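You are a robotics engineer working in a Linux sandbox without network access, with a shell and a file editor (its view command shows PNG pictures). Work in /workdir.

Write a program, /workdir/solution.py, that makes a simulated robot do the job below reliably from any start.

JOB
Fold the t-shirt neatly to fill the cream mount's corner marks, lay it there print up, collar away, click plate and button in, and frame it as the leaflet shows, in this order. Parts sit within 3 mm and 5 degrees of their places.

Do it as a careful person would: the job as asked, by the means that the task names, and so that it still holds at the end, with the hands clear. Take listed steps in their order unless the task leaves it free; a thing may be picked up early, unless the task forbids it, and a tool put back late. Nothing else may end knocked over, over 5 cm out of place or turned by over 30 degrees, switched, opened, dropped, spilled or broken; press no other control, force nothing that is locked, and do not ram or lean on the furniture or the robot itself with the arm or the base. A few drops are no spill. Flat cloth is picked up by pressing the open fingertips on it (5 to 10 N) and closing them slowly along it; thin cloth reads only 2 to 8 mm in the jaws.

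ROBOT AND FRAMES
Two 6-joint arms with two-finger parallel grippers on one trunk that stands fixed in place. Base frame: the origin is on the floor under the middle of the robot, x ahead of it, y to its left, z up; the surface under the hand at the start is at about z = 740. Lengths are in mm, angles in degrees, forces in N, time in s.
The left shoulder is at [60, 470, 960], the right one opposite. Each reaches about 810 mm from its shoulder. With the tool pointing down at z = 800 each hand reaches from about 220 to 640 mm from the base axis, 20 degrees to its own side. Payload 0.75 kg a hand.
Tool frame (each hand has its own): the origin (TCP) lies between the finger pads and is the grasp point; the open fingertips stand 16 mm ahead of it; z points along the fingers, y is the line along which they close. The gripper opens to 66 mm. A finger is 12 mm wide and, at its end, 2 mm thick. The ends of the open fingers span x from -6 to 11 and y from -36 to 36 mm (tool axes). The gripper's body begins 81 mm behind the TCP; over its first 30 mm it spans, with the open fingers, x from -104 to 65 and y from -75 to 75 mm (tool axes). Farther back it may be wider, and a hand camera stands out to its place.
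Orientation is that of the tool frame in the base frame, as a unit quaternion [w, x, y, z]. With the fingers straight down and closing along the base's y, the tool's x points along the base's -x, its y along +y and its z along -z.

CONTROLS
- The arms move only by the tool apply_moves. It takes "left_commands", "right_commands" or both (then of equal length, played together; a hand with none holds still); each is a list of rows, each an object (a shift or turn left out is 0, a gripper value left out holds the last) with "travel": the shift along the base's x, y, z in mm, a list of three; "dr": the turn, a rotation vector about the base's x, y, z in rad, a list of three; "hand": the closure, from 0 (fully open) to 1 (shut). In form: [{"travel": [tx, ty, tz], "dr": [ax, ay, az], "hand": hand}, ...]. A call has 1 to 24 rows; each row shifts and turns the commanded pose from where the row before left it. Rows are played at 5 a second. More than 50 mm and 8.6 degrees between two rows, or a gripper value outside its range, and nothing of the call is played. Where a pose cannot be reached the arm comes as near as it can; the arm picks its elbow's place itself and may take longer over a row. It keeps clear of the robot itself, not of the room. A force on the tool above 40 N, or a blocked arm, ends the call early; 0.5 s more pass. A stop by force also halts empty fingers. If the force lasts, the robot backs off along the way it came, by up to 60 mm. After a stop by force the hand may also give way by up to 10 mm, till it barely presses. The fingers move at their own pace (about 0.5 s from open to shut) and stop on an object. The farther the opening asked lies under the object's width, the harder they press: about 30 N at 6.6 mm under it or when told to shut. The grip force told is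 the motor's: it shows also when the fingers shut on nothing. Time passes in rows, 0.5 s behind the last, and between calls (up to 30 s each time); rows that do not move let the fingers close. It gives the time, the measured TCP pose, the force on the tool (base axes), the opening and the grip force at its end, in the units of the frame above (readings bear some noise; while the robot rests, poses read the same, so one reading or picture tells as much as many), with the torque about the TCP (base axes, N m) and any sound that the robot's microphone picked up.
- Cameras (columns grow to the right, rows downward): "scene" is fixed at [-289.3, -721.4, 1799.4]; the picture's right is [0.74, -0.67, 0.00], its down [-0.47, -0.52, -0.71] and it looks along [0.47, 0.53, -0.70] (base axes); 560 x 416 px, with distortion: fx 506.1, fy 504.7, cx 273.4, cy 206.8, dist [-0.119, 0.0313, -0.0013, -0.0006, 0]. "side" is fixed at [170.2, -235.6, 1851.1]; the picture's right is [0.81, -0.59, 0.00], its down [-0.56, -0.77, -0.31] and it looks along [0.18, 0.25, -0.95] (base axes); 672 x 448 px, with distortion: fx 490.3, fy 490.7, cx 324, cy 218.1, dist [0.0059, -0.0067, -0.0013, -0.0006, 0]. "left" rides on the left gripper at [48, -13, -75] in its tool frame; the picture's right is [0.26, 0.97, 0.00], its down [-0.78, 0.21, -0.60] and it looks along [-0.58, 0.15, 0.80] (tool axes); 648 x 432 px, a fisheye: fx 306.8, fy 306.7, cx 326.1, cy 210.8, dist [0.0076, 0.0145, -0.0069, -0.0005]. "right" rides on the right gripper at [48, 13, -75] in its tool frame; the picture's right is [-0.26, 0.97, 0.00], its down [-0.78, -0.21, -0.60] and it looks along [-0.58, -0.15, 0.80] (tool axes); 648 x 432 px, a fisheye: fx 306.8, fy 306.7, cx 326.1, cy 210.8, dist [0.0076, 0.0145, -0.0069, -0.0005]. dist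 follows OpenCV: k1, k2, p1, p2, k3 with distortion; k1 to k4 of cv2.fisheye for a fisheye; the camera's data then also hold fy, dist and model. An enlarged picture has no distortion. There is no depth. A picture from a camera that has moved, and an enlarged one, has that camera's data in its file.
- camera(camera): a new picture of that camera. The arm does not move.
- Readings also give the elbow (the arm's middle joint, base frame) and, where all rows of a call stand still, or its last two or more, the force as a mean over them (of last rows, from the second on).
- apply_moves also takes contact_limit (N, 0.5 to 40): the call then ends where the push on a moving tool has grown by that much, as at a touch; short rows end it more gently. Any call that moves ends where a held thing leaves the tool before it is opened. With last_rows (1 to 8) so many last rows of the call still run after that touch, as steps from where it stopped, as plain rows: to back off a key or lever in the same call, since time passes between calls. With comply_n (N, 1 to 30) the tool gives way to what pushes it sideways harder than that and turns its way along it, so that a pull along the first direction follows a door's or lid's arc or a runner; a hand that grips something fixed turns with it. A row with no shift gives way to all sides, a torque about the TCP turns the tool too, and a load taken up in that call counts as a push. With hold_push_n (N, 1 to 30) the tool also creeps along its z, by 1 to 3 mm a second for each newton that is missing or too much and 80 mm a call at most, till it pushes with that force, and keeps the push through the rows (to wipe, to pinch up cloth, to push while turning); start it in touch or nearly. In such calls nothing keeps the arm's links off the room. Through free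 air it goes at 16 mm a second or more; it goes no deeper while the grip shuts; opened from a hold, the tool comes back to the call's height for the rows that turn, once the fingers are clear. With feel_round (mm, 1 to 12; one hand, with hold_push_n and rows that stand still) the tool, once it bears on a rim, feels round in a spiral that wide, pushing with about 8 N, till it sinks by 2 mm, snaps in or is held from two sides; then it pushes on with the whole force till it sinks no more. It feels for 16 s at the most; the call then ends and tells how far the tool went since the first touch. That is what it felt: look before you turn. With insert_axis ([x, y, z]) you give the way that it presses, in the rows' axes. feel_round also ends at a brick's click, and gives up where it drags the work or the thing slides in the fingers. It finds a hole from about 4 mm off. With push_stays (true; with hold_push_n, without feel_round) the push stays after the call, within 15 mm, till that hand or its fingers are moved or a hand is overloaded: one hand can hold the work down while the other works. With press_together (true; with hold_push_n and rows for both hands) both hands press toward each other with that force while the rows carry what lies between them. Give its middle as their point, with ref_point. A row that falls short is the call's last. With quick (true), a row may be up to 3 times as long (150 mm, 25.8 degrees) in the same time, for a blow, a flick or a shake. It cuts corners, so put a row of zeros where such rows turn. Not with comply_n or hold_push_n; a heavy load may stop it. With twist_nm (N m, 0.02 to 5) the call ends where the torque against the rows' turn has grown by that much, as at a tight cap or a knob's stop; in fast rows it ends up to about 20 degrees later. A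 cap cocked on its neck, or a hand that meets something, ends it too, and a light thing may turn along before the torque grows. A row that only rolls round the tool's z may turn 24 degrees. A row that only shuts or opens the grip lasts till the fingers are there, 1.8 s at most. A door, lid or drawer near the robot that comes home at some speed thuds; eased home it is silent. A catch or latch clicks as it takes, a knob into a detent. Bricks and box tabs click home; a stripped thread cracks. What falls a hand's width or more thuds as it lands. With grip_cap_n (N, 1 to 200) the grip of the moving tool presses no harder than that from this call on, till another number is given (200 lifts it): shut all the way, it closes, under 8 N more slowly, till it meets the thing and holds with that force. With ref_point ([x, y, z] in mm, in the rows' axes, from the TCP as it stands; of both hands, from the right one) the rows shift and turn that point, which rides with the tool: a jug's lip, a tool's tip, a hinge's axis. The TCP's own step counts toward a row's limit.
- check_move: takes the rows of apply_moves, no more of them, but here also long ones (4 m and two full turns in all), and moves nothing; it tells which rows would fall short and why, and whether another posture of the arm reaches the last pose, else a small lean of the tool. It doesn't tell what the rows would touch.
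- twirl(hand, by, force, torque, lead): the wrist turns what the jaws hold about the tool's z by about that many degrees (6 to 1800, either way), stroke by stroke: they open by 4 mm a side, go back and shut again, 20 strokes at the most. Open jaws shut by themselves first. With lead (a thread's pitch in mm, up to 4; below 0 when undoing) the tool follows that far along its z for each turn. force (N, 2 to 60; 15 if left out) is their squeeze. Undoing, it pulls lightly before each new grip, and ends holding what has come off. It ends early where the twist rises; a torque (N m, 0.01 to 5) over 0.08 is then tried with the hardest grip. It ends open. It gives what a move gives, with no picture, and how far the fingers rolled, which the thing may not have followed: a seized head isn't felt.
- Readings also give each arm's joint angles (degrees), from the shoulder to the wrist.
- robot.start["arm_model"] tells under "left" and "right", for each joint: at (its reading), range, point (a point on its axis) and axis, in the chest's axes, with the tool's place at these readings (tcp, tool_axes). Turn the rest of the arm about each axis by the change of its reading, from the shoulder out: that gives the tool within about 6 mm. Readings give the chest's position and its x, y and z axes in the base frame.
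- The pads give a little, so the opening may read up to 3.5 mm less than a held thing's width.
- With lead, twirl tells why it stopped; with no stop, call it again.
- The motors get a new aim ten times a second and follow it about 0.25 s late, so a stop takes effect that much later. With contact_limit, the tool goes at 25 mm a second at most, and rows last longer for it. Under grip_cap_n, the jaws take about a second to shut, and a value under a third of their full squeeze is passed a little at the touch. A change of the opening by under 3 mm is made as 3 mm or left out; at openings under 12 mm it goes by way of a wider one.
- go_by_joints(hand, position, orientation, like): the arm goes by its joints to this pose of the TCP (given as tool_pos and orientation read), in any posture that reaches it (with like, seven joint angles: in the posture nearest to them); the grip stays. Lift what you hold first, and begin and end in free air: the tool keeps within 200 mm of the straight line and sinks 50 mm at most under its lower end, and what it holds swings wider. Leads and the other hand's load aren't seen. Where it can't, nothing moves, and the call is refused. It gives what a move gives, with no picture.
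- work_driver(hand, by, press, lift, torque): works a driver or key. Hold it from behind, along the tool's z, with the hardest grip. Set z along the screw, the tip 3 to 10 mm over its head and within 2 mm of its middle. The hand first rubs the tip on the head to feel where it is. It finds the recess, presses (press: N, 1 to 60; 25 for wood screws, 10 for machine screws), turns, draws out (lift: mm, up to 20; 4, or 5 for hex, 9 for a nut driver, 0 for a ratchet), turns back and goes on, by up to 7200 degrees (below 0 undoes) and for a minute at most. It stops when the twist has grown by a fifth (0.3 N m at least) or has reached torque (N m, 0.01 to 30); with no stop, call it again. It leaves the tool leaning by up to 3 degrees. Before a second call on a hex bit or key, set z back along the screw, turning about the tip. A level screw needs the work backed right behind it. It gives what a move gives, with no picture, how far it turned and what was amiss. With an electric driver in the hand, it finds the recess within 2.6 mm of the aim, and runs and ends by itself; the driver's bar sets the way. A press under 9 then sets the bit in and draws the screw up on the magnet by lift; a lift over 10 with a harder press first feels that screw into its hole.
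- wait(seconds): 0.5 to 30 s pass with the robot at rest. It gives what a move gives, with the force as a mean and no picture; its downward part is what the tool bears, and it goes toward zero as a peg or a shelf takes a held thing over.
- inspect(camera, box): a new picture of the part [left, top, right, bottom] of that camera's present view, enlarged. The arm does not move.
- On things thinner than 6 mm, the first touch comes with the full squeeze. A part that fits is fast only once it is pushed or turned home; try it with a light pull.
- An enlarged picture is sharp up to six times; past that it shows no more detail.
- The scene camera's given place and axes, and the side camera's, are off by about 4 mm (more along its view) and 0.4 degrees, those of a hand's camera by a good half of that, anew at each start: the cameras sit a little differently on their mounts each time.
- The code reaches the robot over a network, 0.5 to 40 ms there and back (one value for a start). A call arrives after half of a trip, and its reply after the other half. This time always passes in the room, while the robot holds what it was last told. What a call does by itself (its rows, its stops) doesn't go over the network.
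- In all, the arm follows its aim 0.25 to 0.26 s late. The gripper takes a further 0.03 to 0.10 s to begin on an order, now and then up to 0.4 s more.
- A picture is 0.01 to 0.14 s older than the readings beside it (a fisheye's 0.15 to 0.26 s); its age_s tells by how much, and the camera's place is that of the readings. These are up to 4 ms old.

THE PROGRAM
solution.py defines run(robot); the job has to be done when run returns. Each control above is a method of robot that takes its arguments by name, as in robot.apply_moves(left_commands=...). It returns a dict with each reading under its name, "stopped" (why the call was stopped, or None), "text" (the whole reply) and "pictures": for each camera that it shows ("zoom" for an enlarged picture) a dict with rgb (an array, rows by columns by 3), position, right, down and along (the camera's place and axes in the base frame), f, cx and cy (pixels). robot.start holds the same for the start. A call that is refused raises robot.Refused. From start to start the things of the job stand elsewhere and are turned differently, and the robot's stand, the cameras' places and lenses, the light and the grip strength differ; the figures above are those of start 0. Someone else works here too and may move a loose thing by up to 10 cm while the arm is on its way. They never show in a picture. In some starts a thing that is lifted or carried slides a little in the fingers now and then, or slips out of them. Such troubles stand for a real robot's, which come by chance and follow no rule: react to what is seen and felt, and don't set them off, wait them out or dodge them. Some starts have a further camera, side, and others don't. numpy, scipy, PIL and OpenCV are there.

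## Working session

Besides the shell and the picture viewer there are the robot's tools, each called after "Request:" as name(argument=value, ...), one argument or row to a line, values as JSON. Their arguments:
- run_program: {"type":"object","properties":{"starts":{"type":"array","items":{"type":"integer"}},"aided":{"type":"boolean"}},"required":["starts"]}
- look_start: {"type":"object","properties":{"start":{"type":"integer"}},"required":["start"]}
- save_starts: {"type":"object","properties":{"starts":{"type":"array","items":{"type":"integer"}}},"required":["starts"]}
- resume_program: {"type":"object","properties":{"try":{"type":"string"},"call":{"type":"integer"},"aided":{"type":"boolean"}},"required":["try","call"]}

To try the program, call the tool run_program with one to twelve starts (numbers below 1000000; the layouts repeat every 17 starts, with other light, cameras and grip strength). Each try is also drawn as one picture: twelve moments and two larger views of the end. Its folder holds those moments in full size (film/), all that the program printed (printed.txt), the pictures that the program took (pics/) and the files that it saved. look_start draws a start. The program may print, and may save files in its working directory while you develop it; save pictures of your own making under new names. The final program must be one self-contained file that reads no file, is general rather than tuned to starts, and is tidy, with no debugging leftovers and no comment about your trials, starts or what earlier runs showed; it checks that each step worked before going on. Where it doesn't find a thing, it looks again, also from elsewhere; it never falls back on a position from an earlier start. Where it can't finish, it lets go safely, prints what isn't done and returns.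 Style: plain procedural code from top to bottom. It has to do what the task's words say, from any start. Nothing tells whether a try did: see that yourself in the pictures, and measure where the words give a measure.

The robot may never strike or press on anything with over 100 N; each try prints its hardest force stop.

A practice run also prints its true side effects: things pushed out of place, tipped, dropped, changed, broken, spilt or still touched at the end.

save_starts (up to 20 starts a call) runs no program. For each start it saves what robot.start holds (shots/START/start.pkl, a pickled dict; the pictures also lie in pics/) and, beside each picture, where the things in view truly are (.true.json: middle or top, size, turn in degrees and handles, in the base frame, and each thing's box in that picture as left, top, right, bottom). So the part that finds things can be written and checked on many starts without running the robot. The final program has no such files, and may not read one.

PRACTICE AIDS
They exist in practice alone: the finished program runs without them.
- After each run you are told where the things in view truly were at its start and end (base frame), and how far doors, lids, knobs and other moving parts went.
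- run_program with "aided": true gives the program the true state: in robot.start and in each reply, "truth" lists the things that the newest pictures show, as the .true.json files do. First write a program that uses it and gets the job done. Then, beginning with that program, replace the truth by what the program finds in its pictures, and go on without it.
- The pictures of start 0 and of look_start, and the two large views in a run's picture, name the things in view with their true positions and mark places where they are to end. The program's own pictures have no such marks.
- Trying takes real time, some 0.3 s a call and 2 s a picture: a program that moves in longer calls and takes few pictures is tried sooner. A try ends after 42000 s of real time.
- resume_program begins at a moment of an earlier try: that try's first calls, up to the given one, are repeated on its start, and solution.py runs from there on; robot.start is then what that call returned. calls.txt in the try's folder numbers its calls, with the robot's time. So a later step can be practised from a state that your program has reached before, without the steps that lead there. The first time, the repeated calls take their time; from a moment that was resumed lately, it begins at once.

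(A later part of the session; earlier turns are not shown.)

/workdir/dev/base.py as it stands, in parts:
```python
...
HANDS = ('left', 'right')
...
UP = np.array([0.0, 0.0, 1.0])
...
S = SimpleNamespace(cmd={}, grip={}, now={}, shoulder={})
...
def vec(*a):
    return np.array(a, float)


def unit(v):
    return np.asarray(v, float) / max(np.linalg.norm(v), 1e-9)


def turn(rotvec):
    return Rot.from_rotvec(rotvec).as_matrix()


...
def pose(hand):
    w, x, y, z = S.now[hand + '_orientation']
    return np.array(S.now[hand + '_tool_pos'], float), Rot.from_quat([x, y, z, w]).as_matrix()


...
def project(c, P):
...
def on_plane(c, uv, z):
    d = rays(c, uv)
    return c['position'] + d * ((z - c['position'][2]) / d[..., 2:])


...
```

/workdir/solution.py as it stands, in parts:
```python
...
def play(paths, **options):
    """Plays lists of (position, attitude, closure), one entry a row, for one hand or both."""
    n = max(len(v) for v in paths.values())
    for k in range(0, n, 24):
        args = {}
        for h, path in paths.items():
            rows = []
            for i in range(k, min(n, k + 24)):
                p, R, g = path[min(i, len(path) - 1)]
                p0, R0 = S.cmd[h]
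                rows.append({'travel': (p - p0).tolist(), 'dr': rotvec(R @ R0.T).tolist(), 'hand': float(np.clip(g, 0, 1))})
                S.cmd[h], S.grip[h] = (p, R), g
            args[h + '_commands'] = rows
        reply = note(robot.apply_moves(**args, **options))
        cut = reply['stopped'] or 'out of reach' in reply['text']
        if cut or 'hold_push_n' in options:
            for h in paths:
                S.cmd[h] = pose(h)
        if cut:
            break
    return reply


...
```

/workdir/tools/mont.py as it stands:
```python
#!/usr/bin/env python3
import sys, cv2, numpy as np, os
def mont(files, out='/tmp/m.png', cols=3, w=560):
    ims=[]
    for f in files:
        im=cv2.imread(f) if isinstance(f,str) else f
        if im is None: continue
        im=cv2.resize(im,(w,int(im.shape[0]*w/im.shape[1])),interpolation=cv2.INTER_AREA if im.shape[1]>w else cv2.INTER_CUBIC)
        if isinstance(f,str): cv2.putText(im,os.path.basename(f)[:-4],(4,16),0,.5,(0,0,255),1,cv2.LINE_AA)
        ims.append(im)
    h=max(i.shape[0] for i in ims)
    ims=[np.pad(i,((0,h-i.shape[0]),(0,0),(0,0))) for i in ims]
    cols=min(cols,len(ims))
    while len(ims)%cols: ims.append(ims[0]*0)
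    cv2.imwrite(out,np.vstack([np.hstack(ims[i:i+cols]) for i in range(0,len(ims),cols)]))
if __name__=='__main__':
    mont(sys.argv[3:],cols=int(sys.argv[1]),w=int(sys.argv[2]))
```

Request:
run_program(
  starts=[1,18,35,52,69,86,103,120,137,154,171,188],
  aided=true,
)

```text
start 1: the program ran to its end; ended at 56 s after 64 calls; force stops 0; side effects: none; picture: runs/008_start1/film.png
truly, at the start (base frame, mm): yellow baby t-shirt middle [513.0, 73.0, 763.0], its own corners (two of the hem, then the upper outer ends) [[569.0, 24.0, 775.0], [417.0, 22.0, 742.0], [499.0, 168.0, 741.0], [588.0, 41.0, 767.0]], the middle of its top edge [579.0, 28.0, 742.0], 25% lying open; open box frame middle [546.0, 376.0, 764.0], turned -80.0 degrees; keepsake plate middle [593.0, -114.0, 748.0], turned -100.0 degrees; keepsake button middle [363.0, -365.0, 748.0], turned 170.0 degrees; peg holder middle [333.0, -253.0, 744.0], turned -90.0 degrees
truly, at the end (base frame, mm): yellow baby t-shirt middle [513.0, 73.0, 763.0], its own corners (two of the hem, then the upper outer ends) [[569.0, 24.0, 775.0], [417.0, 22.0, 742.0], [499.0, 168.0, 741.0], [588.0, 41.0, 767.0]], the middle of its top edge [579.0, 28.0, 742.0], 25% lying open; open box frame middle [546.0, 376.0, 764.0], turned -80.0 degrees; keepsake plate middle [593.0, -114.0, 748.0], turned -100.0 degrees; keepsake button middle [363.0, -365.0, 748.0], turned 170.0 degrees; peg holder middle [333.0, -253.0, 744.0], turned -90.0 degrees

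start 18: the program ran to its end; ended at 56 s after 64 calls; force stops 0; side effects: none; picture: runs/008_start18/film.png
truly, at the start (base frame, mm): yellow baby t-shirt middle [513.0, 73.0, 763.0], its own corners (two of the hem, then the upper outer ends) [[569.0, 24.0, 775.0], [417.0, 23.0, 742.0], [499.0, 169.0, 741.0], [588.0, 41.0, 767.0]], the middle of its top edge [579.0, 28.0, 742.0], 25% lying open; open box frame middle [546.0, 377.0, 764.0], turned -80.0 degrees; keepsake plate middle [593.0, -114.0, 748.0], turned -100.0 degrees; keepsake button middle [363.0, -364.0, 748.0], turned 170.0 degrees; peg holder middle [333.0, -252.0, 744.0], turned -90.0 degrees
truly, at the end (base frame, mm): yellow baby t-shirt middle [513.0, 73.0, 763.0], its own corners (two of the hem, then the upper outer ends) [[569.0, 24.0, 775.0], [417.0, 23.0, 742.0], [499.0, 169.0, 741.0], [588.0, 41.0, 767.0]], the middle of its top edge [579.0, 28.0, 742.0], 25% lying open; open box frame middle [546.0, 377.0, 764.0], turned -80.0 degrees; keepsake plate middle [593.0, -114.0, 748.0], turned -100.0 degrees; keepsake button middle [363.0, -364.0, 748.0], turned 170.0 degrees; peg holder middle [333.0, -252.0, 744.0], turned -90.0 degrees

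start 35: the program crashed; ended at 3 s after 1 calls; force stops 0; side effects: none; picture: runs/008_start35/film.png
truly, at the start (base frame, mm): yellow baby t-shirt middle [513.0, 73.0, 763.0], its own corners (two of the hem, then the upper outer ends) [[569.0, 24.0, 775.0], [417.0, 22.0, 742.0], [499.0, 168.0, 741.0], [588.0, 41.0, 767.0]], the middle of its top edge [579.0, 28.0, 742.0], 25% lying open; open box frame middle [546.0, 376.0, 764.0], turned -80.0 degrees; keepsake plate middle [593.0, -114.0, 748.0], turned -100.0 degrees; keepsake button middle [363.0, -365.0, 748.0], turned 170.0 degrees
truly, at the end (base frame, mm): yellow baby t-shirt middle [513.0, 73.0, 763.0], its own corners (two of the hem, then the upper outer ends) [[569.0, 24.0, 775.0], [417.0, 22.0, 742.0], [499.0, 168.0, 741.0], [588.0, 41.0, 767.0]], the middle of its top edge [579.0, 28.0, 742.0], 25% lying open; open box frame middle [546.0, 376.0, 764.0], turned -80.0 degrees; keepsake plate middle [593.0, -114.0, 748.0], turned -100.0 degrees; keepsake button middle [363.0, -365.0, 748.0], turned 170.0 degrees
Traceback (most recent call last):
  File "solution.py", line 295, in run
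    H=S.truth['holder']['centre']; M=vec(H[0]+162,H[1],749)
      ~~~~~~~^^^^^^^^^^
KeyError: 'holder'

start 52: the program ran to its end; ended at 57 s after 64 calls; force stops 0; side effects: none; picture: runs/008_start52/film.png
truly, at the start (base frame, mm): yellow baby t-shirt middle [513.0, 73.0, 763.0], its own corners (two of the hem, then the upper outer ends) [[569.0, 24.0, 775.0], [417.0, 22.0, 742.0], [499.0, 168.0, 741.0], [588.0, 41.0, 767.0]], the middle of its top edge [579.0, 28.0, 742.0], 25% lying open; open box frame middle [546.0, 376.0, 764.0], turned -80.0 degrees; keepsake plate middle [593.0, -114.0, 748.0], turned -100.0 degrees; keepsake button middle [363.0, -365.0, 748.0], turned 170.0 degrees; peg holder middle [333.0, -253.0, 744.0], turned -90.0 degrees
truly, at the end (base frame, mm): yellow baby t-shirt middle [513.0, 73.0, 763.0], its own corners (two of the hem, then the upper outer ends) [[569.0, 24.0, 775.0], [417.0, 22.0, 742.0], [499.0, 168.0, 741.0], [588.0, 41.0, 767.0]], the middle of its top edge [579.0, 28.0, 742.0], 25% lying open; open box frame middle [546.0, 376.0, 764.0], turned -80.0 degrees; keepsake plate middle [593.0, -114.0, 748.0], turned -100.0 degrees; keepsake button middle [363.0, -365.0, 748.0], turned 170.0 degrees; peg holder middle [333.0, -253.0, 744.0], turned -90.0 degrees

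start 69: the program crashed; ended at 3 s after 1 calls; force stops 0; side effects: none; picture: runs/008_start69/film.png
truly, at the start (base frame, mm): yellow baby t-shirt middle [513.0, 73.0, 763.0], its own corners (two of the hem, then the upper outer ends) [[569.0, 24.0, 775.0], [417.0, 22.0, 742.0], [499.0, 168.0, 741.0], [588.0, 41.0, 767.0]], the middle of its top edge [579.0, 28.0, 742.0], 25% lying open; open box frame middle [546.0, 376.0, 764.0], turned -80.0 degrees; keepsake plate middle [593.0, -114.0, 748.0], turned -100.0 degrees; keepsake button middle [363.0, -365.0, 748.0], turned 170.0 degrees
truly, at the end (base frame, mm): yellow baby t-shirt middle [513.0, 73.0, 763.0], its own corners (two of the hem, then the upper outer ends) [[569.0, 24.0, 775.0], [417.0, 22.0, 742.0], [499.0, 168.0, 741.0], [588.0, 41.0, 767.0]], the middle of its top edge [579.0, 28.0, 742.0], 25% lying open; open box frame middle [546.0, 376.0, 764.0], turned -80.0 degrees; keepsake plate middle [593.0, -114.0, 748.0], turned -100.0 degrees; keepsake button middle [363.0, -365.0, 748.0], turned 170.0 degrees
Traceback (most recent call last):
  File "solution.py", line 295, in run
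    H=S.truth['holder']['centre']; M=vec(H[0]+162,H[1],749)
      ~~~~~~~^^^^^^^^^^
KeyError: 'holder'

start 86: the program ran to its end; ended at 56 s after 64 calls; force stops 0; side effects: none; picture: runs/008_start86/film.png
truly, at the start (base frame, mm): yellow baby t-shirt middle [513.0, 73.0, 763.0], its own corners (two of the hem, then the upper outer ends) [[569.0, 24.0, 775.0], [417.0, 23.0, 742.0], [499.0, 169.0, 741.0], [588.0, 41.0, 767.0]], the middle of its top edge [579.0, 28.0, 742.0], 25% lying open; open box frame middle [546.0, 377.0, 764.0], turned -80.0 degrees; keepsake plate middle [593.0, -114.0, 748.0], turned -100.0 degrees; keepsake button middle [363.0, -364.0, 748.0], turned 170.0 degrees; peg holder middle [333.0, -252.0, 744.0], turned -90.0 degrees
truly, at the end (base frame, mm): yellow baby t-shirt middle [513.0, 73.0, 763.0], its own corners (two of the hem, then the upper outer ends) [[569.0, 24.0, 775.0], [417.0, 23.0, 742.0], [499.0, 169.0, 741.0], [588.0, 41.0, 767.0]], the middle of its top edge [579.0, 28.0, 742.0], 25% lying open; open box frame middle [546.0, 377.0, 764.0], turned -80.0 degrees; keepsake plate middle [593.0, -114.0, 748.0], turned -100.0 degrees; keepsake button middle [363.0, -364.0, 748.0], turned 170.0 degrees; peg holder middle [333.0, -252.0, 744.0], turned -90.0 degrees

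start 103: the program ran to its end; ended at 57 s after 64 calls; force stops 0; side effects: none; picture: runs/008_start103/film.png
truly, at the start (base frame, mm): yellow baby t-shirt middle [513.0, 73.0, 763.0], its own corners (two of the hem, then the upper outer ends) [[569.0, 24.0, 775.0], [417.0, 23.0, 742.0], [499.0, 169.0, 741.0], [588.0, 41.0, 767.0]], the middle of its top edge [579.0, 28.0, 742.0], 25% lying open; open box frame middle [546.0, 377.0, 764.0], turned -80.0 degrees; keepsake plate middle [593.0, -114.0, 748.0], turned -100.0 degrees; keepsake button middle [363.0, -364.0, 748.0], turned 170.0 degrees; peg holder middle [333.0, -252.0, 744.0], turned -90.0 degrees
truly, at the end (base frame, mm): yellow baby t-shirt middle [513.0, 73.0, 763.0], its own corners (two of the hem, then the upper outer ends) [[569.0, 24.0, 775.0], [417.0, 23.0, 742.0], [499.0, 169.0, 741.0], [588.0, 41.0, 767.0]], the middle of its top edge [579.0, 28.0, 742.0], 25% lying open; open box frame middle [546.0, 377.0, 764.0], turned -80.0 degrees; keepsake plate middle [593.0, -114.0, 748.0], turned -100.0 degrees; keepsake button middle [363.0, -364.0, 748.0], turned 170.0 degrees; peg holder middle [333.0, -252.0, 744.0], turned -90.0 degrees

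start 120: the program ran to its end; ended at 56 s after 64 calls; force stops 0; side effects: none; picture: runs/008_start120/film.png
truly, at the start (base frame, mm): yellow baby t-shirt middle [513.0, 73.0, 763.0], its own corners (two of the hem, then the upper outer ends) [[569.0, 24.0, 775.0], [417.0, 23.0, 742.0], [499.0, 169.0, 741.0], [588.0, 41.0, 767.0]], the middle of its top edge [579.0, 28.0, 742.0], 25% lying open; open box frame middle [546.0, 377.0, 764.0], turned -80.0 degrees; keepsake plate middle [593.0, -114.0, 748.0], turned -100.0 degrees; keepsake button middle [363.0, -364.0, 748.0], turned 170.0 degrees; peg holder middle [333.0, -252.0, 744.0], turned -90.0 degrees
truly, at the end (base frame, mm): yellow baby t-shirt middle [513.0, 73.0, 763.0], its own corners (two of the hem, then the upper outer ends) [[569.0, 24.0, 775.0], [417.0, 23.0, 742.0], [499.0, 169.0, 741.0], [588.0, 41.0, 767.0]], the middle of its top edge [579.0, 28.0, 742.0], 25% lying open; open box frame middle [546.0, 377.0, 764.0], turned -80.0 degrees; keepsake plate middle [593.0, -114.0, 748.0], turned -100.0 degrees; keepsake button middle [363.0, -364.0, 748.0], turned 170.0 degrees; peg holder middle [333.0, -252.0, 744.0], turned -90.0 degrees

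start 137: the program ran to its end; ended at 56 s after 64 calls; force stops 0; side effects: none; picture: runs/008_start137/film.png
truly, at the start (base frame, mm): yellow baby t-shirt middle [513.0, 73.0, 763.0], its own corners (two of the hem, then the upper outer ends) [[569.0, 24.0, 775.0], [417.0, 22.0, 742.0], [499.0, 168.0, 741.0], [588.0, 41.0, 767.0]], the middle of its top edge [579.0, 28.0, 742.0], 25% lying open; open box frame middle [546.0, 376.0, 764.0], turned -80.0 degrees; keepsake plate middle [593.0, -114.0, 748.0], turned -100.0 degrees; keepsake button middle [363.0, -365.0, 748.0], turned 170.0 degrees; peg holder middle [333.0, -253.0, 744.0], turned -90.0 degrees
truly, at the end (base frame, mm): yellow baby t-shirt middle [513.0, 73.0, 763.0], its own corners (two of the hem, then the upper outer ends) [[569.0, 24.0, 775.0], [417.0, 22.0, 742.0], [499.0, 168.0, 741.0], [588.0, 41.0, 767.0]], the middle of its top edge [579.0, 28.0, 742.0], 25% lying open; open box frame middle [546.0, 376.0, 764.0], turned -80.0 degrees; keepsake plate middle [593.0, -114.0, 748.0], turned -100.0 degrees; keepsake button middle [363.0, -365.0, 748.0], turned 170.0 degrees; peg holder middle [333.0, -253.0, 744.0], turned -90.0 degrees

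start 154: the program ran to its end; ended at 57 s after 64 calls; force stops 0; side effects: none; picture: runs/008_start154/film.png
truly, at the start (base frame, mm): yellow baby t-shirt middle [513.0, 73.0, 763.0], its own corners (two of the hem, then the upper outer ends) [[569.0, 24.0, 775.0], [417.0, 23.0, 742.0], [499.0, 169.0, 741.0], [588.0, 41.0, 767.0]], the middle of its top edge [579.0, 28.0, 742.0], 25% lying open; open box frame middle [546.0, 377.0, 764.0], turned -80.0 degrees; keepsake plate middle [593.0, -114.0, 748.0], turned -100.0 degrees; keepsake button middle [363.0, -364.0, 748.0], turned 170.0 degrees; peg holder middle [333.0, -252.0, 744.0], turned -90.0 degrees
truly, at the end (base frame, mm): yellow baby t-shirt middle [513.0, 73.0, 763.0], its own corners (two of the hem, then the upper outer ends) [[569.0, 24.0, 775.0], [417.0, 23.0, 742.0], [499.0, 169.0, 741.0], [588.0, 41.0, 767.0]], the middle of its top edge [579.0, 28.0, 742.0], 25% lying open; open box frame middle [546.0, 377.0, 764.0], turned -80.0 degrees; keepsake plate middle [593.0, -114.0, 748.0], turned -100.0 degrees; keepsake button middle [363.0, -364.0, 748.0], turned 170.0 degrees; peg holder middle [333.0, -252.0, 744.0], turned -90.0 degrees

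start 171: the program ran to its end; ended at 56 s after 64 calls; force stops 0; side effects: none; picture: runs/008_start171/film.png
truly, at the start (base frame, mm): yellow baby t-shirt middle [513.0, 73.0, 763.0], its own corners (two of the hem, then the upper outer ends) [[569.0, 24.0, 775.0], [417.0, 22.0, 742.0], [499.0, 168.0, 741.0], [588.0, 41.0, 767.0]], the middle of its top edge [579.0, 28.0, 742.0], 25% lying open; open box frame middle [546.0, 376.0, 764.0], turned -80.0 degrees; keepsake plate middle [593.0, -114.0, 748.0], turned -100.0 degrees; keepsake button middle [363.0, -365.0, 748.0], turned 170.0 degrees; peg holder middle [333.0, -253.0, 744.0], turned -90.0 degrees
truly, at the end (base frame, mm): yellow baby t-shirt middle [513.0, 73.0, 763.0], its own corners (two of the hem, then the upper outer ends) [[569.0, 24.0, 775.0], [417.0, 22.0, 742.0], [499.0, 168.0, 741.0], [588.0, 41.0, 767.0]], the middle of its top edge [579.0, 28.0, 742.0], 25% lying open; open box frame middle [546.0, 376.0, 764.0], turned -80.0 degrees; keepsake plate middle [593.0, -114.0, 748.0], turned -100.0 degrees; keepsake button middle [363.0, -365.0, 748.0], turned 170.0 degrees; peg holder middle [333.0, -253.0, 744.0], turned -90.0 degrees

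start 188: the program ran to its end; ended at 56 s after 64 calls; force stops 0; side effects: none; picture: runs/008_start188/film.png
truly, at the start (base frame, mm): yellow baby t-shirt middle [513.0, 73.0, 763.0], its own corners (two of the hem, then the upper outer ends) [[569.0, 24.0, 775.0], [417.0, 22.0, 742.0], [499.0, 168.0, 741.0], [588.0, 41.0, 767.0]], the middle of its top edge [579.0, 28.0, 742.0], 25% lying open; open box frame middle [546.0, 376.0, 764.0], turned -80.0 degrees; keepsake plate middle [593.0, -114.0, 748.0], turned -100.0 degrees; keepsake button middle [363.0, -365.0, 748.0], turned 170.0 degrees; peg holder middle [333.0, -253.0, 744.0], turned -90.0 degrees
truly, at the end (base frame, mm): yellow baby t-shirt middle [513.0, 73.0, 763.0], its own corners (two of the hem, then the upper outer ends) [[569.0, 24.0, 775.0], [417.0, 22.0, 742.0], [499.0, 168.0, 741.0], [588.0, 41.0, 767.0]], the middle of its top edge [579.0, 28.0, 742.0], 25% lying open; open box frame middle [546.0, 376.0, 764.0], turned -80.0 degrees; keepsake plate middle [593.0, -114.0, 748.0], turned -100.0 degrees; keepsake button middle [363.0, -365.0, 748.0], turned 170.0 degrees; peg holder middle [333.0, -253.0, 744.0], turned -90.0 degrees
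```

```bash
cd /workdir; for d in runs/008_*; do echo $d $(stat -c %y $d/solution.py | cut -c12-19) $(stat -c %y $d/log.txt | cut -c12-19); done | sort -k2; grep -v -e inspect -e camera runs/008_start1/log.txt | cut -c1-250 | sed 's/apply_moves//' | tail -24 | cut -c1-200;  tools/mont.py 4 440 $(ls runs/008_start1/v_* | grep -e plate -e button -e holder -e v_002 -e frame_side) runs/008_start1/pics/0{28,32,36,40,44,48,52}_right.png
```

```text
runs/008_start86 23:34:25 23:36:23
runs/008_start137 23:34:26 23:36:25
runs/008_start1 23:34:27 23:36:26
runs/008_start120 23:34:27 23:36:26
runs/008_start154 23:34:27 23:36:29
runs/008_start52 23:34:27 23:36:30
runs/008_start69 23:35:03 23:35:08
runs/008_start35 23:35:03 23:35:09
runs/008_start188 23:35:03 23:36:58
runs/008_start103 23:35:04 23:36:55
runs/008_start171 23:35:04 23:36:55
runs/008_start18 23:35:04 23:37:01
#1  {'left_commands': 14, 'right_commands': 14} real 5.1/5 t=3.4 | l [197.4, 595.1, 1119.1] F[-2.3, -4.3, -6.3] gap 66.1 | r [199.8, -695.1, 1117.8] F[-2.4, 5.4, -5.6] gap 66.1
#20  {'right_commands': 13} real 5.2/20 t=7.2 | r [463.1, -255.6, 965.2] F[-10.7, -6.9, -3.1] gap 66.1
#22  {'right_commands': 3} real 1.8/25 t=8.3 | r [466.1, -254.0, 901.1] F[2.3, 1.3, 4.1] gap 66.1
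#24  {'right_commands': 3} real 1.9/27 t=9.5 | r [464.9, -254.6, 849.8] F[1.5, 0.1, 3.7] gap 66.1
#26  {'right_commands': 3} real 2.1/31 t=10.6 | r [383.9, -257.1, 813.3] F[8.8, 4.8, -4.4] gap 66.1
#28  {'right_commands': 4} real 2.4/34 t=12.0 | r [382.1, -258.6, 909.7] F[-0.5, -1.2, -6.3] gap 66.1
#30  {'right_commands': 4} real 2.4/37 t=13.3 | r [386.3, -255.5, 823.7] F[1.2, 0.5, 3.3] gap 66.1
#32  {'right_commands': 7} real 2.7/41 t=15.3 | r [458.5, -256.9, 895.7] F[-10.9, -4.9, -1.8] gap 66.1
#34  {'right_commands': 7} real 3.3/45 t=17.2 | r [489.9, -283.5, 896.0] F[-12.0, -4.4, -0.7] gap 66.1
#36  {'right_commands': 23} real 8.1/54 t=22.4 | r [493.0, -230.0, 894.3] F[-12.2, -8.2, -1.3] gap 66.1
#38  {'right_commands': 12} real 4.0/59 t=25.3 | r [492.0, -252.1, 888.6] F[13.1, 7.9, -1.6] gap 66.1
#40  {'right_commands': 4} real 2.3/63 t=26.7 | r [516.7, -256.9, 887.0] F[11.7, 5.9, -1.8] gap 66.1
#42  {'right_commands': 3} real 1.7/65 t=27.8 | r [544.7, -257.1, 866.4] F[2.4, 0.5, 4.5] gap 66.1
#44  {'right_commands': 7} real 2.7/69 t=29.8 | r [488.9, -261.2, 892.9] F[-10.9, -2.3, -0.6] gap 66.1
#46  {'right_commands': 7} real 3.0/73 t=31.7 | r [491.6, -249.2, 892.7] F[-13.1, -10.3, -0.2] gap 66.1
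#48  {'right_commands': 5} real 2.2/76 t=33.2 | r [439.5, -254.6, 888.4] F[13.1, 7.6, -1.9] gap 66.1
#50  {'right_commands': 4} real 1.8/79 t=34.6 | r [548.5, -253.0, 833.9] F[-14.9, -5.9, 0.5] gap 66.1
#52  {'right_commands': 22} real 6.0/86 t=39.5 | r [524.6, -256.9, 885.8] F[15.7, 6.9, -0.7] gap 66.1
#54  {'right_commands': 11} real 4.0/92 t=42.3 | r [495.3, -257.2, 888.1] F[11.0, 4.4, -2.4] gap 66.1
#56  {'right_commands': 12} real 4.1/97 t=45.3 | r [465.0, -257.1, 889.3] F[11.4, 4.3, -1.0] gap 66.1
#58  {'right_commands': 15} real 5.7/103 t=48.8 | r [199.4, -697.4, 1117.4] F[-3.6, 6.1, -6.7] gap 66.1
#59  {'left_commands': 16} real 6.5/110 t=52.6 | l [394.0, -35.5, 959.7] F[-6.5, 11.3, -1.8] gap 66.1
#61  {'left_commands': 5} real 2.2/113 t=54.2 | l [393.1, -65.8, 886.9] F[-8.9, 10.5, 1.9] gap 66.1
#63  {'left_commands': 7} real 2.5/117 t=56.1 | l [345.6, -67.0, 898.2] F[8.2, -12.2, -2.4] gap 66.1[ WARN:0@0.098] global loadsave.cpp:275 findDecoder imread_('runs/008_start1/pics/032_right.png'): can't open/read file: check file path/integrity
[ WARN:0@0.098] global loadsave.cpp:275 findDecoder imread_('runs/008_start1/pics/036_right.png'): can't open/read file: check file path/integrity
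[ WARN:0@0.123] global loadsave.cpp:275 findDecoder imread_('runs/008_start1/pics/048_right.png'): can't open/read file: check file path/integrity
[ WARN:0@0.123] global loadsave.cpp:275 findDecoder imread_('runs/008_start1/pics/052_right.png'): can't open/read file: check file path/integrity
```

View /tmp/m.png

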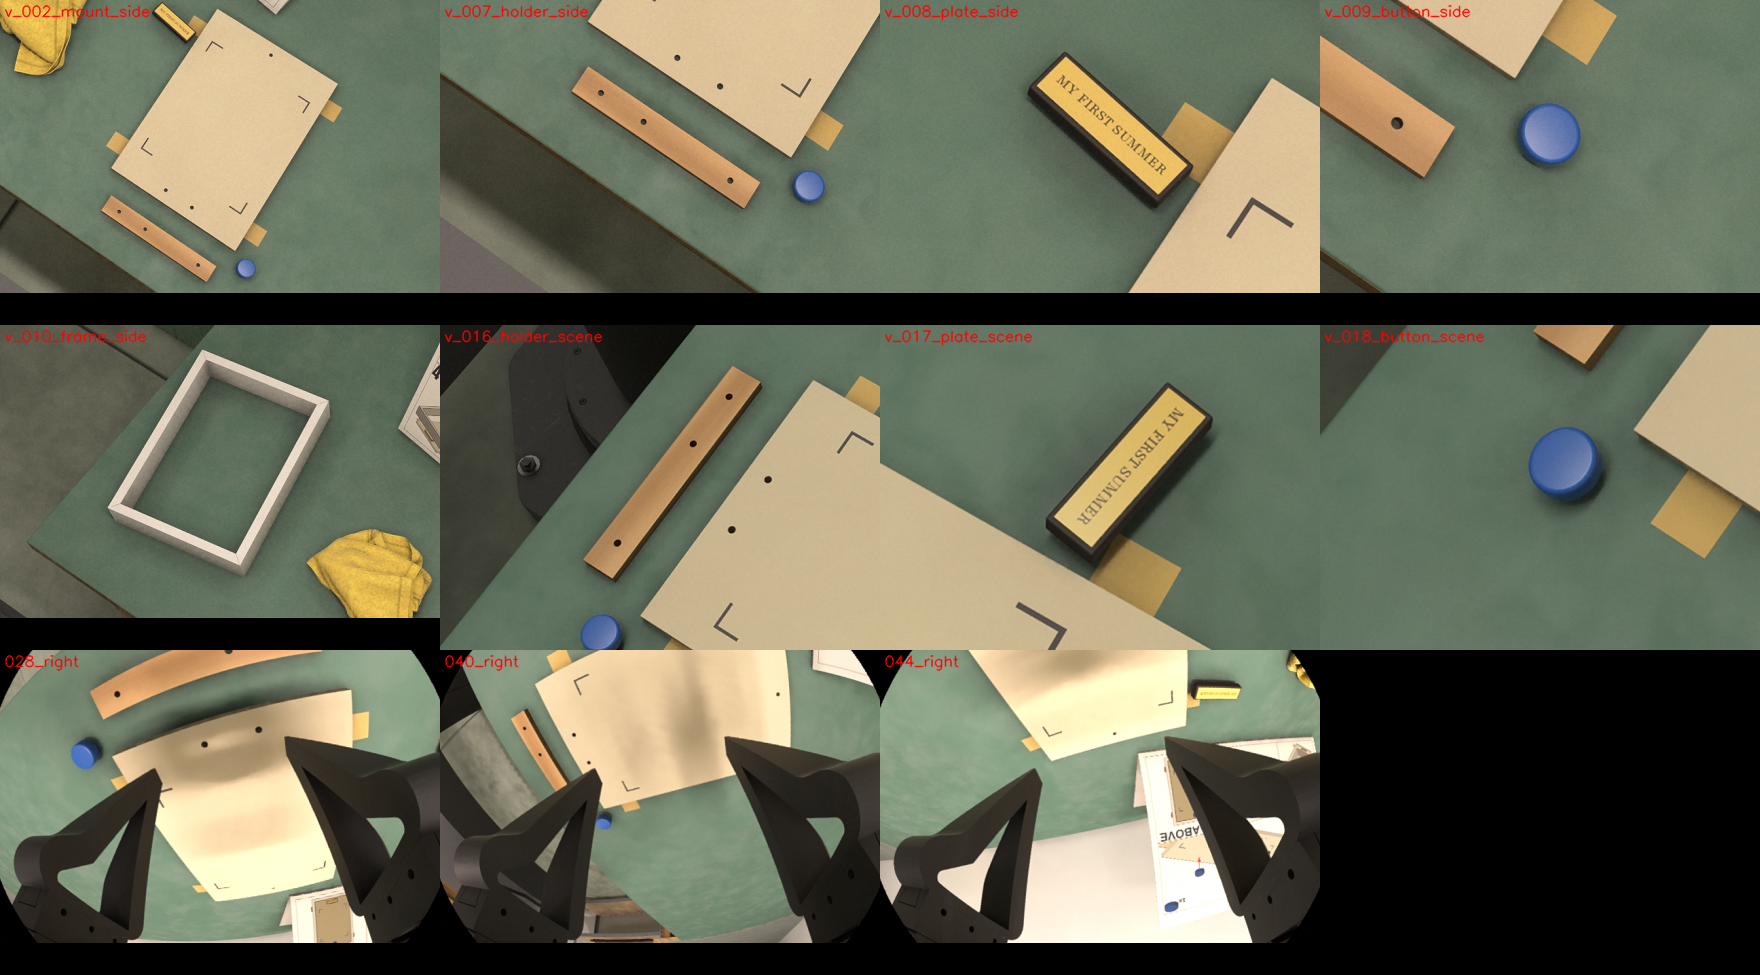

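```bash
cd /workdir; cat > dev/an.py <<'E'
import sys, pickle, glob, os, json, numpy as np, cv2
sys.path[:0]=['/workdir/dev','/workdir/tools']
np.set_printoptions(precision=1, suppress=True, linewidth=200)
from mont import mont
for f in ['/workdir/dev/base.py']+sorted(glob.glob('/workdir/dev/p_*.py')): exec(compile(open(f).read(),f,'exec'))
for h in HANDS: S.shoulder[h]=vec(60,470 if h=='left' else -470,960)
def shot(run,n):
    d=pickle.load(open(f'/workdir/runs/{run}/shots/{n}.pkl','rb'))
    c=d['cam']; c['rgb']=np.ascontiguousarray(cv2.imdecode(c['rgb'],1)[:,:,::-1]); c['_now']=d['now']; c['_name']=d['name']; c['_zoom']=d['zoom']; c['_truth']=d['truth']
    return c
def ortho_(c,x0,x1,y0,y1,z,res=1.0):
    X,Y=np.meshgrid(np.arange(x1,x0,-res),np.arange(y1,y0,-res),indexing='ij')
    uv=project(c,np.stack([X,Y,X*0+z],-1)).astype(np.float32)
    return cv2.remap(c['rgb'],uv[...,0],uv[...,1],cv2.INTER_LINEAR)
def bgr(a): return np.ascontiguousarray(a[:,:,::-1])
def truth_of(s):
    th={}
    for f in glob.glob(f'/workdir/shots/{s%17}/pics/*.true.json'):
        for t in json.load(open(f))['things']: th[t['name'].split()[-1]]=t
    return th
def say(*a): print(*a)
E
python3 - <<'E'
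exec(open('/workdir/dev/an.py').read())
res=[]
for s in [1,18,52,86,103,120,137,154,171,188]:
    c=shot(f'008_start{s}',2); r=.25
    o=ortho_(c,300,660,-380,-120,749,r)
    g=o[...,0].astype(np.float32)
    m=(g>0.5*(np.median(g[500:700,400:600])+np.median(g[500:700,:40]))).astype(np.uint8)
    m=cv2.morphologyEx(m,cv2.MORPH_OPEN,np.ones((5,5)))
    dark=(g<0.62*cv2.medianBlur(o[...,0],61)).astype(np.uint8)
    n,l,st,ce=cv2.connectedComponentsWithStats(dark)
    F=[]
    for i in range(1,n):
        x,y,w,h,a=st[i]
        if a>60 and 10<w<100 and 10<h<100 and abs(w-h)<14: F.append([660-ce[i][1]*r,-120-ce[i][0]*r,w*r,h*r,a*r*r,660-y*r+r/2,660-(y+h)*r+r/2,-120-x*r+r/2,-120-(x+w)*r+r/2])
    F=np.array(F); 
    if s==1: print(F); cv2.imwrite('/tmp/o.png',bgr(o))
    holes=F[(F[:,2]<8)]; marks=F[(F[:,2]>14)]
    far=holes[np.argmax(holes[:,0])]; near=holes[(abs(holes[:,0]-(far[0]-240))<15)]; hold=holes[holes[:,0]<far[0]-265]
    mid=near[:,:2].mean(0); ax=unit(far[:2]-mid); Rm=np.array([ax,[-ax[1],ax[0]]])
    # edges
    def edge(p,d):
        t=np.arange(-8,8,.1); P=mid+ (np.array(p)+t[:,None]*np.array(d))@Rm
        v=cv2.remap(g,((-120-P[:,1])/r).astype(np.float32)[None],((660-P[:,0])/r).astype(np.float32)[None],1)[0]
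        k=np.argmin(np.convolve(np.gradient(v),np.ones(7),'same')); return (np.array(p)+t[k]*np.array(d))@np.abs(d)
    print(s,'mid',mid,'yaw %.1f'%np.degrees(np.arctan2(ax[1],ax[0])),'far %.1f'%np.linalg.norm(far[:2]-mid),'pair %.1f'%np.linalg.norm(near[0,:2]-near[1,:2]),'holder',((hold[:,:2]-mid)@Rm.T).ravel(),'marks x',np.sort(marks[:,5])[2:].mean()-mid[0] if len(marks)==4 else 0,np.sort(marks[:,6])[:2].mean()-mid[0],'y',np.sort(marks[:,7])[2:].mean()-np.sort(marks[:,8])[:2].mean(),'edges',np.array([edge((-16,50),(-1,0)),edge((254,50),(1,0)),edge((110,95),(0,1)),edge((110,-95),(0,-1))]))
E
```

```text
[[ 658.3 -136.1    8.5    5.2   11.2  660.1  654.9 -131.6 -140.1]
 [ 648.3 -122.     5.8    4.8    6.8  650.9  646.1 -119.9 -125.6]
 [ 635.1 -245.5    4.8    4.5   17.   637.4  632.9 -243.1 -247.9]
 [ 627.6 -342.8    5.2    6.5   17.   631.6  625.1 -340.9 -346.1]
 [ 627.3 -148.2    5.2    6.2   16.6  631.1  624.9 -144.9 -150.1]
 [ 602.  -173.6   18.    17.8   51.1  606.9  589.1 -168.4 -186.4]
 [ 602.1 -317.6   17.8   17.8   53.8  607.1  589.4 -304.9 -322.6]
 [ 598.5 -342.7    4.8    6.2   16.3  600.9  594.6 -340.9 -345.6]
 [ 429.7 -173.8   17.8   17.8   49.9  442.4  424.6 -168.9 -186.6]
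 [ 430.  -317.8   17.8   17.8   51.9  442.6  424.9 -305.1 -322.9]
 [ 428.2 -342.9    4.5    6.5   15.9  432.1  425.6 -341.1 -345.6]
 [ 428.  -148.8    4.     6.2   15.8  431.6  425.4 -146.4 -150.4]
 [ 398.8 -148.9    4.     6.5   14.4  401.4  394.9 -146.4 -150.4]
 [ 399.1 -342.9    4.2    7.    16.2  401.6  394.6 -341.1 -345.4]
 [ 396.4 -225.8    4.8    4.8   17.4  398.9  394.1 -223.4 -228.1]
 [ 396.5 -265.9    5.     4.8   17.8  398.9  394.1 -263.4 -268.4]
 [ 361.1 -358.3   19.8   16.5   55.6  372.1  355.6 -351.4 -371.1]
 [ 341.7 -377.6    6.2    4.8    6.4  343.9  339.1 -373.6 -379.9]
 [ 338.3 -190.8    4.5    4.5   15.9  340.6  336.1 -188.6 -193.1]
 [ 338.4 -230.9    4.5    4.5   15.8  340.6  336.1 -228.6 -233.1]
 [ 338.5 -311.1    4.5    4.5   15.7  340.6  336.1 -308.9 -313.4]
 [ 302.  -320.4    7.8    5.     9.8  305.1  300.1 -316.6 -324.4]]
1 mid [ 397.7 -245.9] yaw 26.3 far 279.6 pair 193.9 holder [-108.5  -93.3  -28.8   75.7  -46.6   39.7  -82.   -32.2 -118.8  -24.4] marks x 0 -7.5697692873927735 y 132.95833333333334 edges [-12.6 246.   87.  -91.1]
18 mid [ 387.7 -278.7] yaw 7.9 far 238.6 pair 116.9 holder [] marks x 208.6541943107939 27.154194310793912 y 154.0 edges [-10.  260.2  93.7 -90.5]
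52 mid [ 394.6 -279.1] yaw 7.7 far 239.7 pair 117.0 holder [] marks x 209.7275049981149 27.35250499811491 y 154.0 edges [-10.1 258.3  93.5 -99.9]
86 mid [ 392.6 -244.9] yaw 25.9 far 281.8 pair 193.3 holder [ -98.5 -100.   -47.9   39.8  -82.6  -32.1  -30.6   75.8] marks x 0 -8.301870378425406 y 131.25 edges [-21.9 246.   87.  -88.1]Traceback (most recent call last):
  File "<stdin>", line 25, in <module>
IndexError: index 1 is out of bounds for axis 0 with size 1
```

```bash
cd /workdir; cat > /tmp/pnp.py <<'E'
exec(open('/workdir/dev/an.py').read())
from scipy.optimize import least_squares
MH=np.array([137.3,97.0])
HOLES=np.array([[-119.4,20],[-119.4,-20],[119.4,0],[-177.4,55],[-177.4,15],[-177.4,-65]])
def sample(img,uv):
    uv=uv.astype(np.float32); sh=uv.shape[:-1]
    return cv2.remap(img,uv[...,0].reshape(sh[0],-1),uv[...,1].reshape(sh[0],-1),cv2.INTER_LINEAR,borderValue=np.nan).reshape(sh)
def moved(c,x):
    R=turn(x[3:6]); d=dict(c); d['position']=c['position']+x[:3]
    for k in('right','down','along'): d[k]=R@c[k]
    return d
def seg(a,b,n): 
    t=np.linspace(0.06,.94,n)[:,None]; return np.array(a)*(1-t)+np.array(b)*t, np.tile(unit(np.array(b)-a),(n,1))
def model(MH):
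    P,D,K=[],[],[]
    cs=[(1,1),(-1,1),(-1,-1),(1,-1)]
    for i in range(4):
        p,d=seg(MH*cs[i],MH*cs[(i+1)%4],24); P+=[p];D+=[d];K+=[0]*24
        m=np.array([90.3,76.2])*cs[i]
        for e in ([-15*cs[i][0],0],[0,-15*cs[i][1]]):
            p,d=seg(m+np.array(e)*.2,m+e,4); P+=[p];D+=[d];K+=[1]*4
    return np.vstack(P),np.vstack(D),np.array(K)
def fit(c,M,x,MH=MH,dbg=None):
    g=cv2.GaussianBlur(c['rgb'][...,0].astype(np.float32),(0,0),.7)
    dark=cv2.dilate(cv2.morphologyEx((c['rgb'].max(2)<62).astype(np.uint8),cv2.MORPH_OPEN,np.ones((11,11))),np.ones((7,7)))
    g[dark>0]=np.nan
    P,D,K=model(MH); P=np.c_[P,0*K]+M; D=np.c_[D,0*K]; O=np.cross(D,UP); H=np.c_[HOLES,np.zeros(6)]+M
    for it,reach in enumerate([40,25,12,6,4,3]):
        cc=moved(c,x); uv=project(cc,P); t=project(cc,P+D)-uv; n=np.c_[t[:,1],-t[:,0]]; n/=np.linalg.norm(n,axis=1)[:,None]
        n*=np.sign(((project(cc,P+O)-uv)*n).sum(1))[:,None]
        s=np.arange(-reach-3,reach+3.1,.5); pr=sample(g,uv[:,None]+s[None,:,None]*n[:,None])
        sc=np.where(K[:,None]==0,pr[:,4:-8]-pr[:,8:-4],np.minimum(pr[:,:-12],pr[:,12:])-pr[:,6:-6]); sc=np.nan_to_num(sc)
        k=np.clip(sc.argmax(1),1,sc.shape[1]-2); i=np.arange(len(k)); a,b,d=sc[i,k-1],sc[i,k],sc[i,k+1]
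        off=s[6:-6][k]+.25*np.clip((a-d)/(a-2*b+d-1e-6),-2,2); ok=(b>20)&((K==0)|(it>1))
        obs=uv+off[:,None]*n
        hp=[]
        if it>1:
          for h in H:
            u=project(cc,h); r=np.linalg.norm(project(cc,h+[0,2.3,0])-u); w=int(r+reach+2); x0,y0=int(u[0])-w,int(u[1])-w
            if x0<0 or y0<0 or x0+2*w>=g.shape[1] or y0+2*w>=g.shape[0]: continue
            p=g[y0:y0+2*w+1,x0:x0+2*w+1]
            if np.isnan(p).any(): continue
            md=np.median(p); 
            if p.min()>.75*md: continue
            wt=np.clip((md-p)/(md-p.min())-.3,0,.4); yy,xx=np.mgrid[:2*w+1,:2*w+1]
            hp.append((h,np.array([x0+(wt*xx).sum()/wt.sum(),y0+(wt*yy).sum()/wt.sum()])))
        def res(x):
            cc=moved(c,x); r=((project(cc,P[ok])-obs[ok])*n[ok]).sum(1)
            rh=[2*(project(cc,h)-u) for h,u in hp]
            return np.concatenate([r]+rh+[x[:3]/(10 if it<2 else 50),x[3:]/(.05 if it<2 else .3)])
        o=least_squares(res,x,loss='cauchy',f_scale=reach/6,x_scale=[1,1,1,.005,.005,.005]); x=o.x
    if dbg is not None:
        im=bgr(c['rgb'])
        for u in project(moved(c,x),np.vstack([P,H])): cv2.circle(im,tuple(np.round(u).astype(int)),1,(0,0,255),-1)
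        dbg.append(im)
    r=res(x)[:ok.sum()]
    return x,np.median(abs(r)),(abs(r)<1).sum(),len(hp),(P[ok],obs[ok],K[ok],hp)
if __name__=='__main__':
  out=[]
  for s in [1,18,52,86,103,120,137,154,171,188]:
    run=f'008_start{s}'; dbg=[]
    M=vec(510.4,-252.6,749)
    for n in (2,11):
        c=shot(run,n); x,e,k,nh,(P,obs,K,hp)=fit(c,M,np.zeros(6)); cc=moved(c,x); Q=on_plane(cc,obs,749)-M
        if s in(1,18,52): print(s,n,'fixed',(on_plane(c,project(cc,M),749)-M),e.round(2),k,nh,[np.median(Q[(K==0)&(abs(P[:,a]-M[a]-sg*MH[a])<.1),a]).round(1) for a in(0,1) for sg in(1,-1)])
    for n in list(range(21,58,2))+[60,62,64]:
        c=shot(run,n); h=c['_name']; S.now=c['_now']; p,R=pose(h)
        x,e,k,nh,_=fit(c,M,np.zeros(6),dbg=dbg); Rd=turn(x[3:]); pt=c['position']+x[:3]+Rd@(p-c['position'])
        out.append((s,n,h,p,R,x,pt-p,e,k,nh,S.now[h+'_joint angles'],S.now[h+'_contact_force']))
        if s in(1,18): print(s,n,h[0],'dTCP',pt-p,'rot base',np.degrees(x[3:]),'tool',np.degrees(R.T@x[3:]),'e %.2f'%e,k,nh,np.array(S.now[h+'_joint angles'])[[0,1,3,4,5,6]].round())
    if s==1: mont(dbg[:20],cols=5,w=360)
  pickle.dump(out,open('/tmp/pnp.pkl','wb'))
E
python3 /tmp/pnp.py 2>&1 | cut -c1-190
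```

```text
numpy/_core/fromnumeric.py:3860: RuntimeWarning: Mean of empty slice.
  return _methods._mean(a, axis=axis, dtype=dtype,
numpy/_core/_methods.py:144: RuntimeWarning: invalid value encountered in scalar divide
  ret = ret.dtype.type(ret / rcount)
1 2 fixed [5.1 6.8 0. ] 0.07 96 6 [np.float64(137.1), np.float64(-137.3), np.float64(96.9), np.float64(-97.0)]
1 11 fixed [ 2.9 12.4  0. ] 0.15 99 6 [np.float64(137.3), np.float64(-137.2), np.float64(96.8), np.float64(-97.0)]
1 21 r dTCP [-0.7 -1.6  5.7] rot base [-0.5 -0.8 -2.6] tool [ 0.5 -0.8  2.6] e 0.18 72 1 [28. 21. 80.  0. 80. 28.]
1 23 r dTCP [-0.6 -1.3  5.4] rot base [-0.3 -0.9 -2.5] tool [ 0.3 -0.9  2.5] e 0.15 62 1 [28. 24. 87.  0. 68. 28.]
1 25 r dTCP [ 0.4 -1.2  4.8] rot base [-0.4 -0.7 -2.5] tool [ 0.4 -0.8  2.5] e 0.24 56 1 [28. 28. 91.  0. 60. 28.]
1 27 r dTCP [-2.  -0.4  2.8] rot base [-0.1 -1.  -2.1] tool [ 0.1 -1.   2.1] e 0.10 78 4 [ 33.  22. 110.   0.  48.  33.]
1 29 r dTCP [-2.3 -0.5  4.8] rot base [-0.3 -1.1 -2.4] tool [ 0.2 -1.1  2.4] e 0.20 91 5 [ 33.  12. 104.   0.  65.  33.]
1 31 r dTCP [-3.6 -1.1  3.7] rot base [-0.1 -1.  -2.2] tool [ 0.1 -1.   2.2] e 0.12 76 4 [ 33.  21. 110.   0.  48.  33.]
1 33 r dTCP [-0.2 -2.   4.2] rot base [-0.9 -0.9 -2.3] tool [ 1.2 -0.1  2.3] e 0.27 67 2 [ 28.  24.  88.   1.  69. -18.]
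1 35 r dTCP [-1.5 -7.2  2.7] rot base [-0.1 -1.6 -2.9] tool [ 1.7 -0.   2.8] e 0.31 70 4 [ 23.  28.  82.   1.  72. -68.]
1 37 r dTCP [ 6.3 -1.4  3.4] rot base [ 0.2 -0.4 -2.6] tool [-0.3  0.2  2.6] e 0.27 64 5 [ 30.  32.  74.  -1.  74. 120.]
1 39 r dTCP [-52.6 -11.8   5.6] rot base [ 3.2 -9.5  1.3] tool [-3.2 -9.5 -1.4] e 0.10 50 1 [26. 30. 79.  1. 71. 26.]
1 41 r dTCP [-5.8 -0.6  4.4] rot base [ 1.6 -1.5 -1.6] tool [-0.8 -1.5  2.1] e 0.07 55 1 [ 30.  22.  96. -18.  42.  40.]
1 43 r dTCP [-48.7 -39.5 -34.6] rot base [  8.9 -18.8  11.3] tool [-14.1 -18.8  -3. ] e 0.08 39 2 [ 31.  25. 104. -53.  24.  75.]
1 45 r dTCP [-0.7 -5.2  3.4] rot base [-0.9  0.1 -2.3] tool [ 0.9 -0.9  2.2] e 0.14 63 1 [16. 25. 92. 29. 60.  2.]
1 47 r dTCP [-4.4 -0.9  3.8] rot base [ 0.6 -2.8 -1.7] tool [-0.6 -1.9  2.7] e 0.19 47 1 [ 35.  40.  64. -20.  90.  37.]
1 49 r dTCP [ 0.3 -2.6  2.9] rot base [-1.8 -1.2 -2.4] tool [ 0.8 -1.2  2.9] e 0.18 80 4 [26. 34. 76.  9. 89. 24.]
1 51 r dTCP [-5.3 -3.4  3.1] rot base [ 0.1 -1.7 -2.1] tool [-0.1 -1.7  2. ] e 0.12 45 1 [24. 45. 64.  1. 72. 23.]
1 53 r dTCP [ 1.3 -4.8  3.8] rot base [-0.3 -2.1 -2.8] tool [0.2 2.1 2.8] e 0.19 53 4 [  25.   38.   66.   -0.   79. -145.]
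1 55 r dTCP [-2.4 -6.   2.7] rot base [-0.  -2.2 -2.7] tool [ 2.2 -0.1  2.7] e 0.31 62 5 [ 26.  32.  77.   1.  74. -65.]
1 57 r dTCP [ 0.5 -1.2  4.1] rot base [-0.5 -0.8 -2.4] tool [ 0.5 -0.8  2.4] e 0.16 61 1 [28. 26. 87.  0. 68. 27.]
1 60 l dTCP [-1.8 -7.1  3.4] rot base [-0.6 -2.2 -1. ] tool [-0.8 -1.6  1.7] e 0.14 113 5 [56. 29. 74.  1. 42. -4.]
1 62 l dTCP [-0.8 -7.6  2.2] rot base [-0.2 -2.3 -0.5] tool [-1.5 -0.4  1.7] e 0.22 119 6 [ 53.  39.  74.  30.  34. -58.]
1 64 l dTCP [-3.3 -8.   4.7] rot base [-0.6 -1.9 -1.1] tool [ 0.1 -1.4  1.8] e 0.18 111 5 [61. 31. 87.  8. 18. 10.]
18 2 fixed [-4.3  6.3  0. ] 0.16 80 3 [np.float64(nan), np.float64(-137.3), np.float64(97.0), np.float64(-97.0)]
18 11 fixed [-4.8  9.3  0. ] 0.1 102 6 [np.float64(137.2), np.float64(-137.2), np.float64(97.0), np.float64(-96.9)]
18 21 r dTCP [-2.6 -1.4 10.9] rot base [-0.6 -0.7 -2.6] tool [ 0.5 -0.7  2.6] e 0.19 76 1 [28. 21. 80.  0. 80. 28.]
18 23 r dTCP [-4.3 -1.8  9.8] rot base [-0.3 -1.  -2.4] tool [ 0.3 -1.   2.4] e 0.17 67 1 [28. 24. 87.  0. 69. 28.]
18 25 r dTCP [-4.4 -1.6  8.5] rot base [-0.4 -1.  -2.4] tool [ 0.4 -1.   2.4] e 0.21 55 1 [28. 28. 91.  0. 60. 28.]
18 27 r dTCP [-6.2 -0.3  7.7] rot base [-0.2 -1.2 -2.1] tool [ 0.2 -1.2  2.2] e 0.11 78 5 [ 33.  22. 110.   0.  48.  33.]
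18 29 r dTCP [-5.3 -1.1  9.7] rot base [-0.2 -1.2 -2.3] tool [ 0.2 -1.2  2.3] e 0.20 99 5 [ 34.  12. 104.   0.  65.  34.]
18 31 r dTCP [-7.4 -0.9  8.5] rot base [-0.2 -1.1 -2.2] tool [ 0.2 -1.1  2.2] e 0.14 80 5 [ 34.  21. 110.   0.  48.  34.]
18 33 r dTCP [-2.5 -9.5  8.9] rot base [ 0.7 -0.8 -2.2] tool [ 0.  -1.1  2.2] e 0.34 72 2 [ 28.  24.  88.   1.  68. -17.]
18 35 r dTCP [ -2.8 -10.2   7.4] rot base [ 0.1 -1.6 -2.7] tool [ 1.6 -0.2  2.7] e 0.28 71 4 [ 23.  28.  82.   1.  72. -67.]
18 37 r dTCP [4.1 2.7 8.1] rot base [-0.6 -0.7 -2.6] tool [-0.6 -0.6  2.6] e 0.25 62 5 [ 30.  33.  74.  -1.  74. 120.]
18 39 r dTCP [-1.2 -0.9  8.8] rot base [-0.7 -0.7 -2.7] tool [ 0.7 -0.7  2.7] e 0.23 58 1 [27. 31. 79.  0. 71. 27.]
18 41 r dTCP [-10.7  -1.3   7.5] rot base [ 1.4 -1.6 -1.5] tool [-0.7 -1.6  1.9] e 0.14 56 1 [ 30.  23.  96. -18.  42.  41.]
18 43 r dTCP [-13.3  -1.8   4.3] rot base [ 3.  -1.2 -0.7] tool [-1.8 -1.2  2.5] e 0.11 52 1 [ 31.  25. 104. -54.  24.  76.]
18 45 r dTCP [-4.4 -6.8  7.8] rot base [-0.8  0.  -2.5] tool [ 0.8 -1.   2.3] e 0.16 67 1 [16. 25. 92. 28. 60.  3.]
18 47 r dTCP [-7.1  1.1  7.8] rot base [ 0.2 -2.6 -1.7] tool [-0.2 -1.6  2.7] e 0.15 49 1 [ 35.  40.  64. -20.  91.  37.]
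18 49 r dTCP [-0.9 -3.7  8.7] rot base [-2.  -1.4 -2.4] tool [ 1.  -1.4  2.9] e 0.19 79 5 [26. 34. 76.  9. 89. 25.]
18 51 r dTCP [-8.2 -3.8  8.3] rot base [-0.3 -1.5 -2.2] tool [ 0.3 -1.5  2.2] e 0.17 46 1 [24. 45. 63.  0. 73. 24.]
18 53 r dTCP [ 1.4 -6.5  8.2] rot base [-0.2 -2.3 -3.2] tool [0.4 2.2 3.2] e 0.20 57 4 [  25.   38.   66.    0.   79. -145.]
18 55 r dTCP [-2.7 -9.2  7.7] rot base [ 0.1 -1.8 -2.5] tool [ 1.8 -0.2  2.4] e 0.28 64 5 [ 26.  32.  77.   1.  73. -65.]
18 57 r dTCP [-3.8 -1.5  9.3] rot base [-0.5 -1.1 -2.4] tool [ 0.4 -1.1  2.4] e 0.16 61 1 [28. 26. 87.  0. 68. 28.]
18 60 l dTCP [-1.6 -6.3  7.8] rot base [-0.4 -2.3 -1. ] tool [-0.9 -1.5  1.8] e 0.16 121 5 [56. 30. 73.  2. 42. -4.]
18 62 l dTCP [-0.8 -7.9  6.3] rot base [-0.5 -2.6 -0.2] tool [-1.9 -0.6  1.7] e 0.19 118 6 [ 53.  39.  73.  30.  34. -57.]
18 64 l dTCP [-1.8 -7.8  7.9] rot base [-0.6 -2.2 -0.9] tool [-0.1 -1.6  1.8] e 0.14 97 5 [62. 31. 87.  8. 18. 10.]
52 2 fixed [2.8 5.7 0. ] 0.18 78 3 [np.float64(137.2), np.float64(-137.3), np.float64(97.0), np.float64(-97.0)]
52 11 fixed [-3.7 19.8  0. ] 0.1 97 3 [np.float64(137.2), np.float64(-137.4), np.float64(96.8), np.float64(-97.1)]
```

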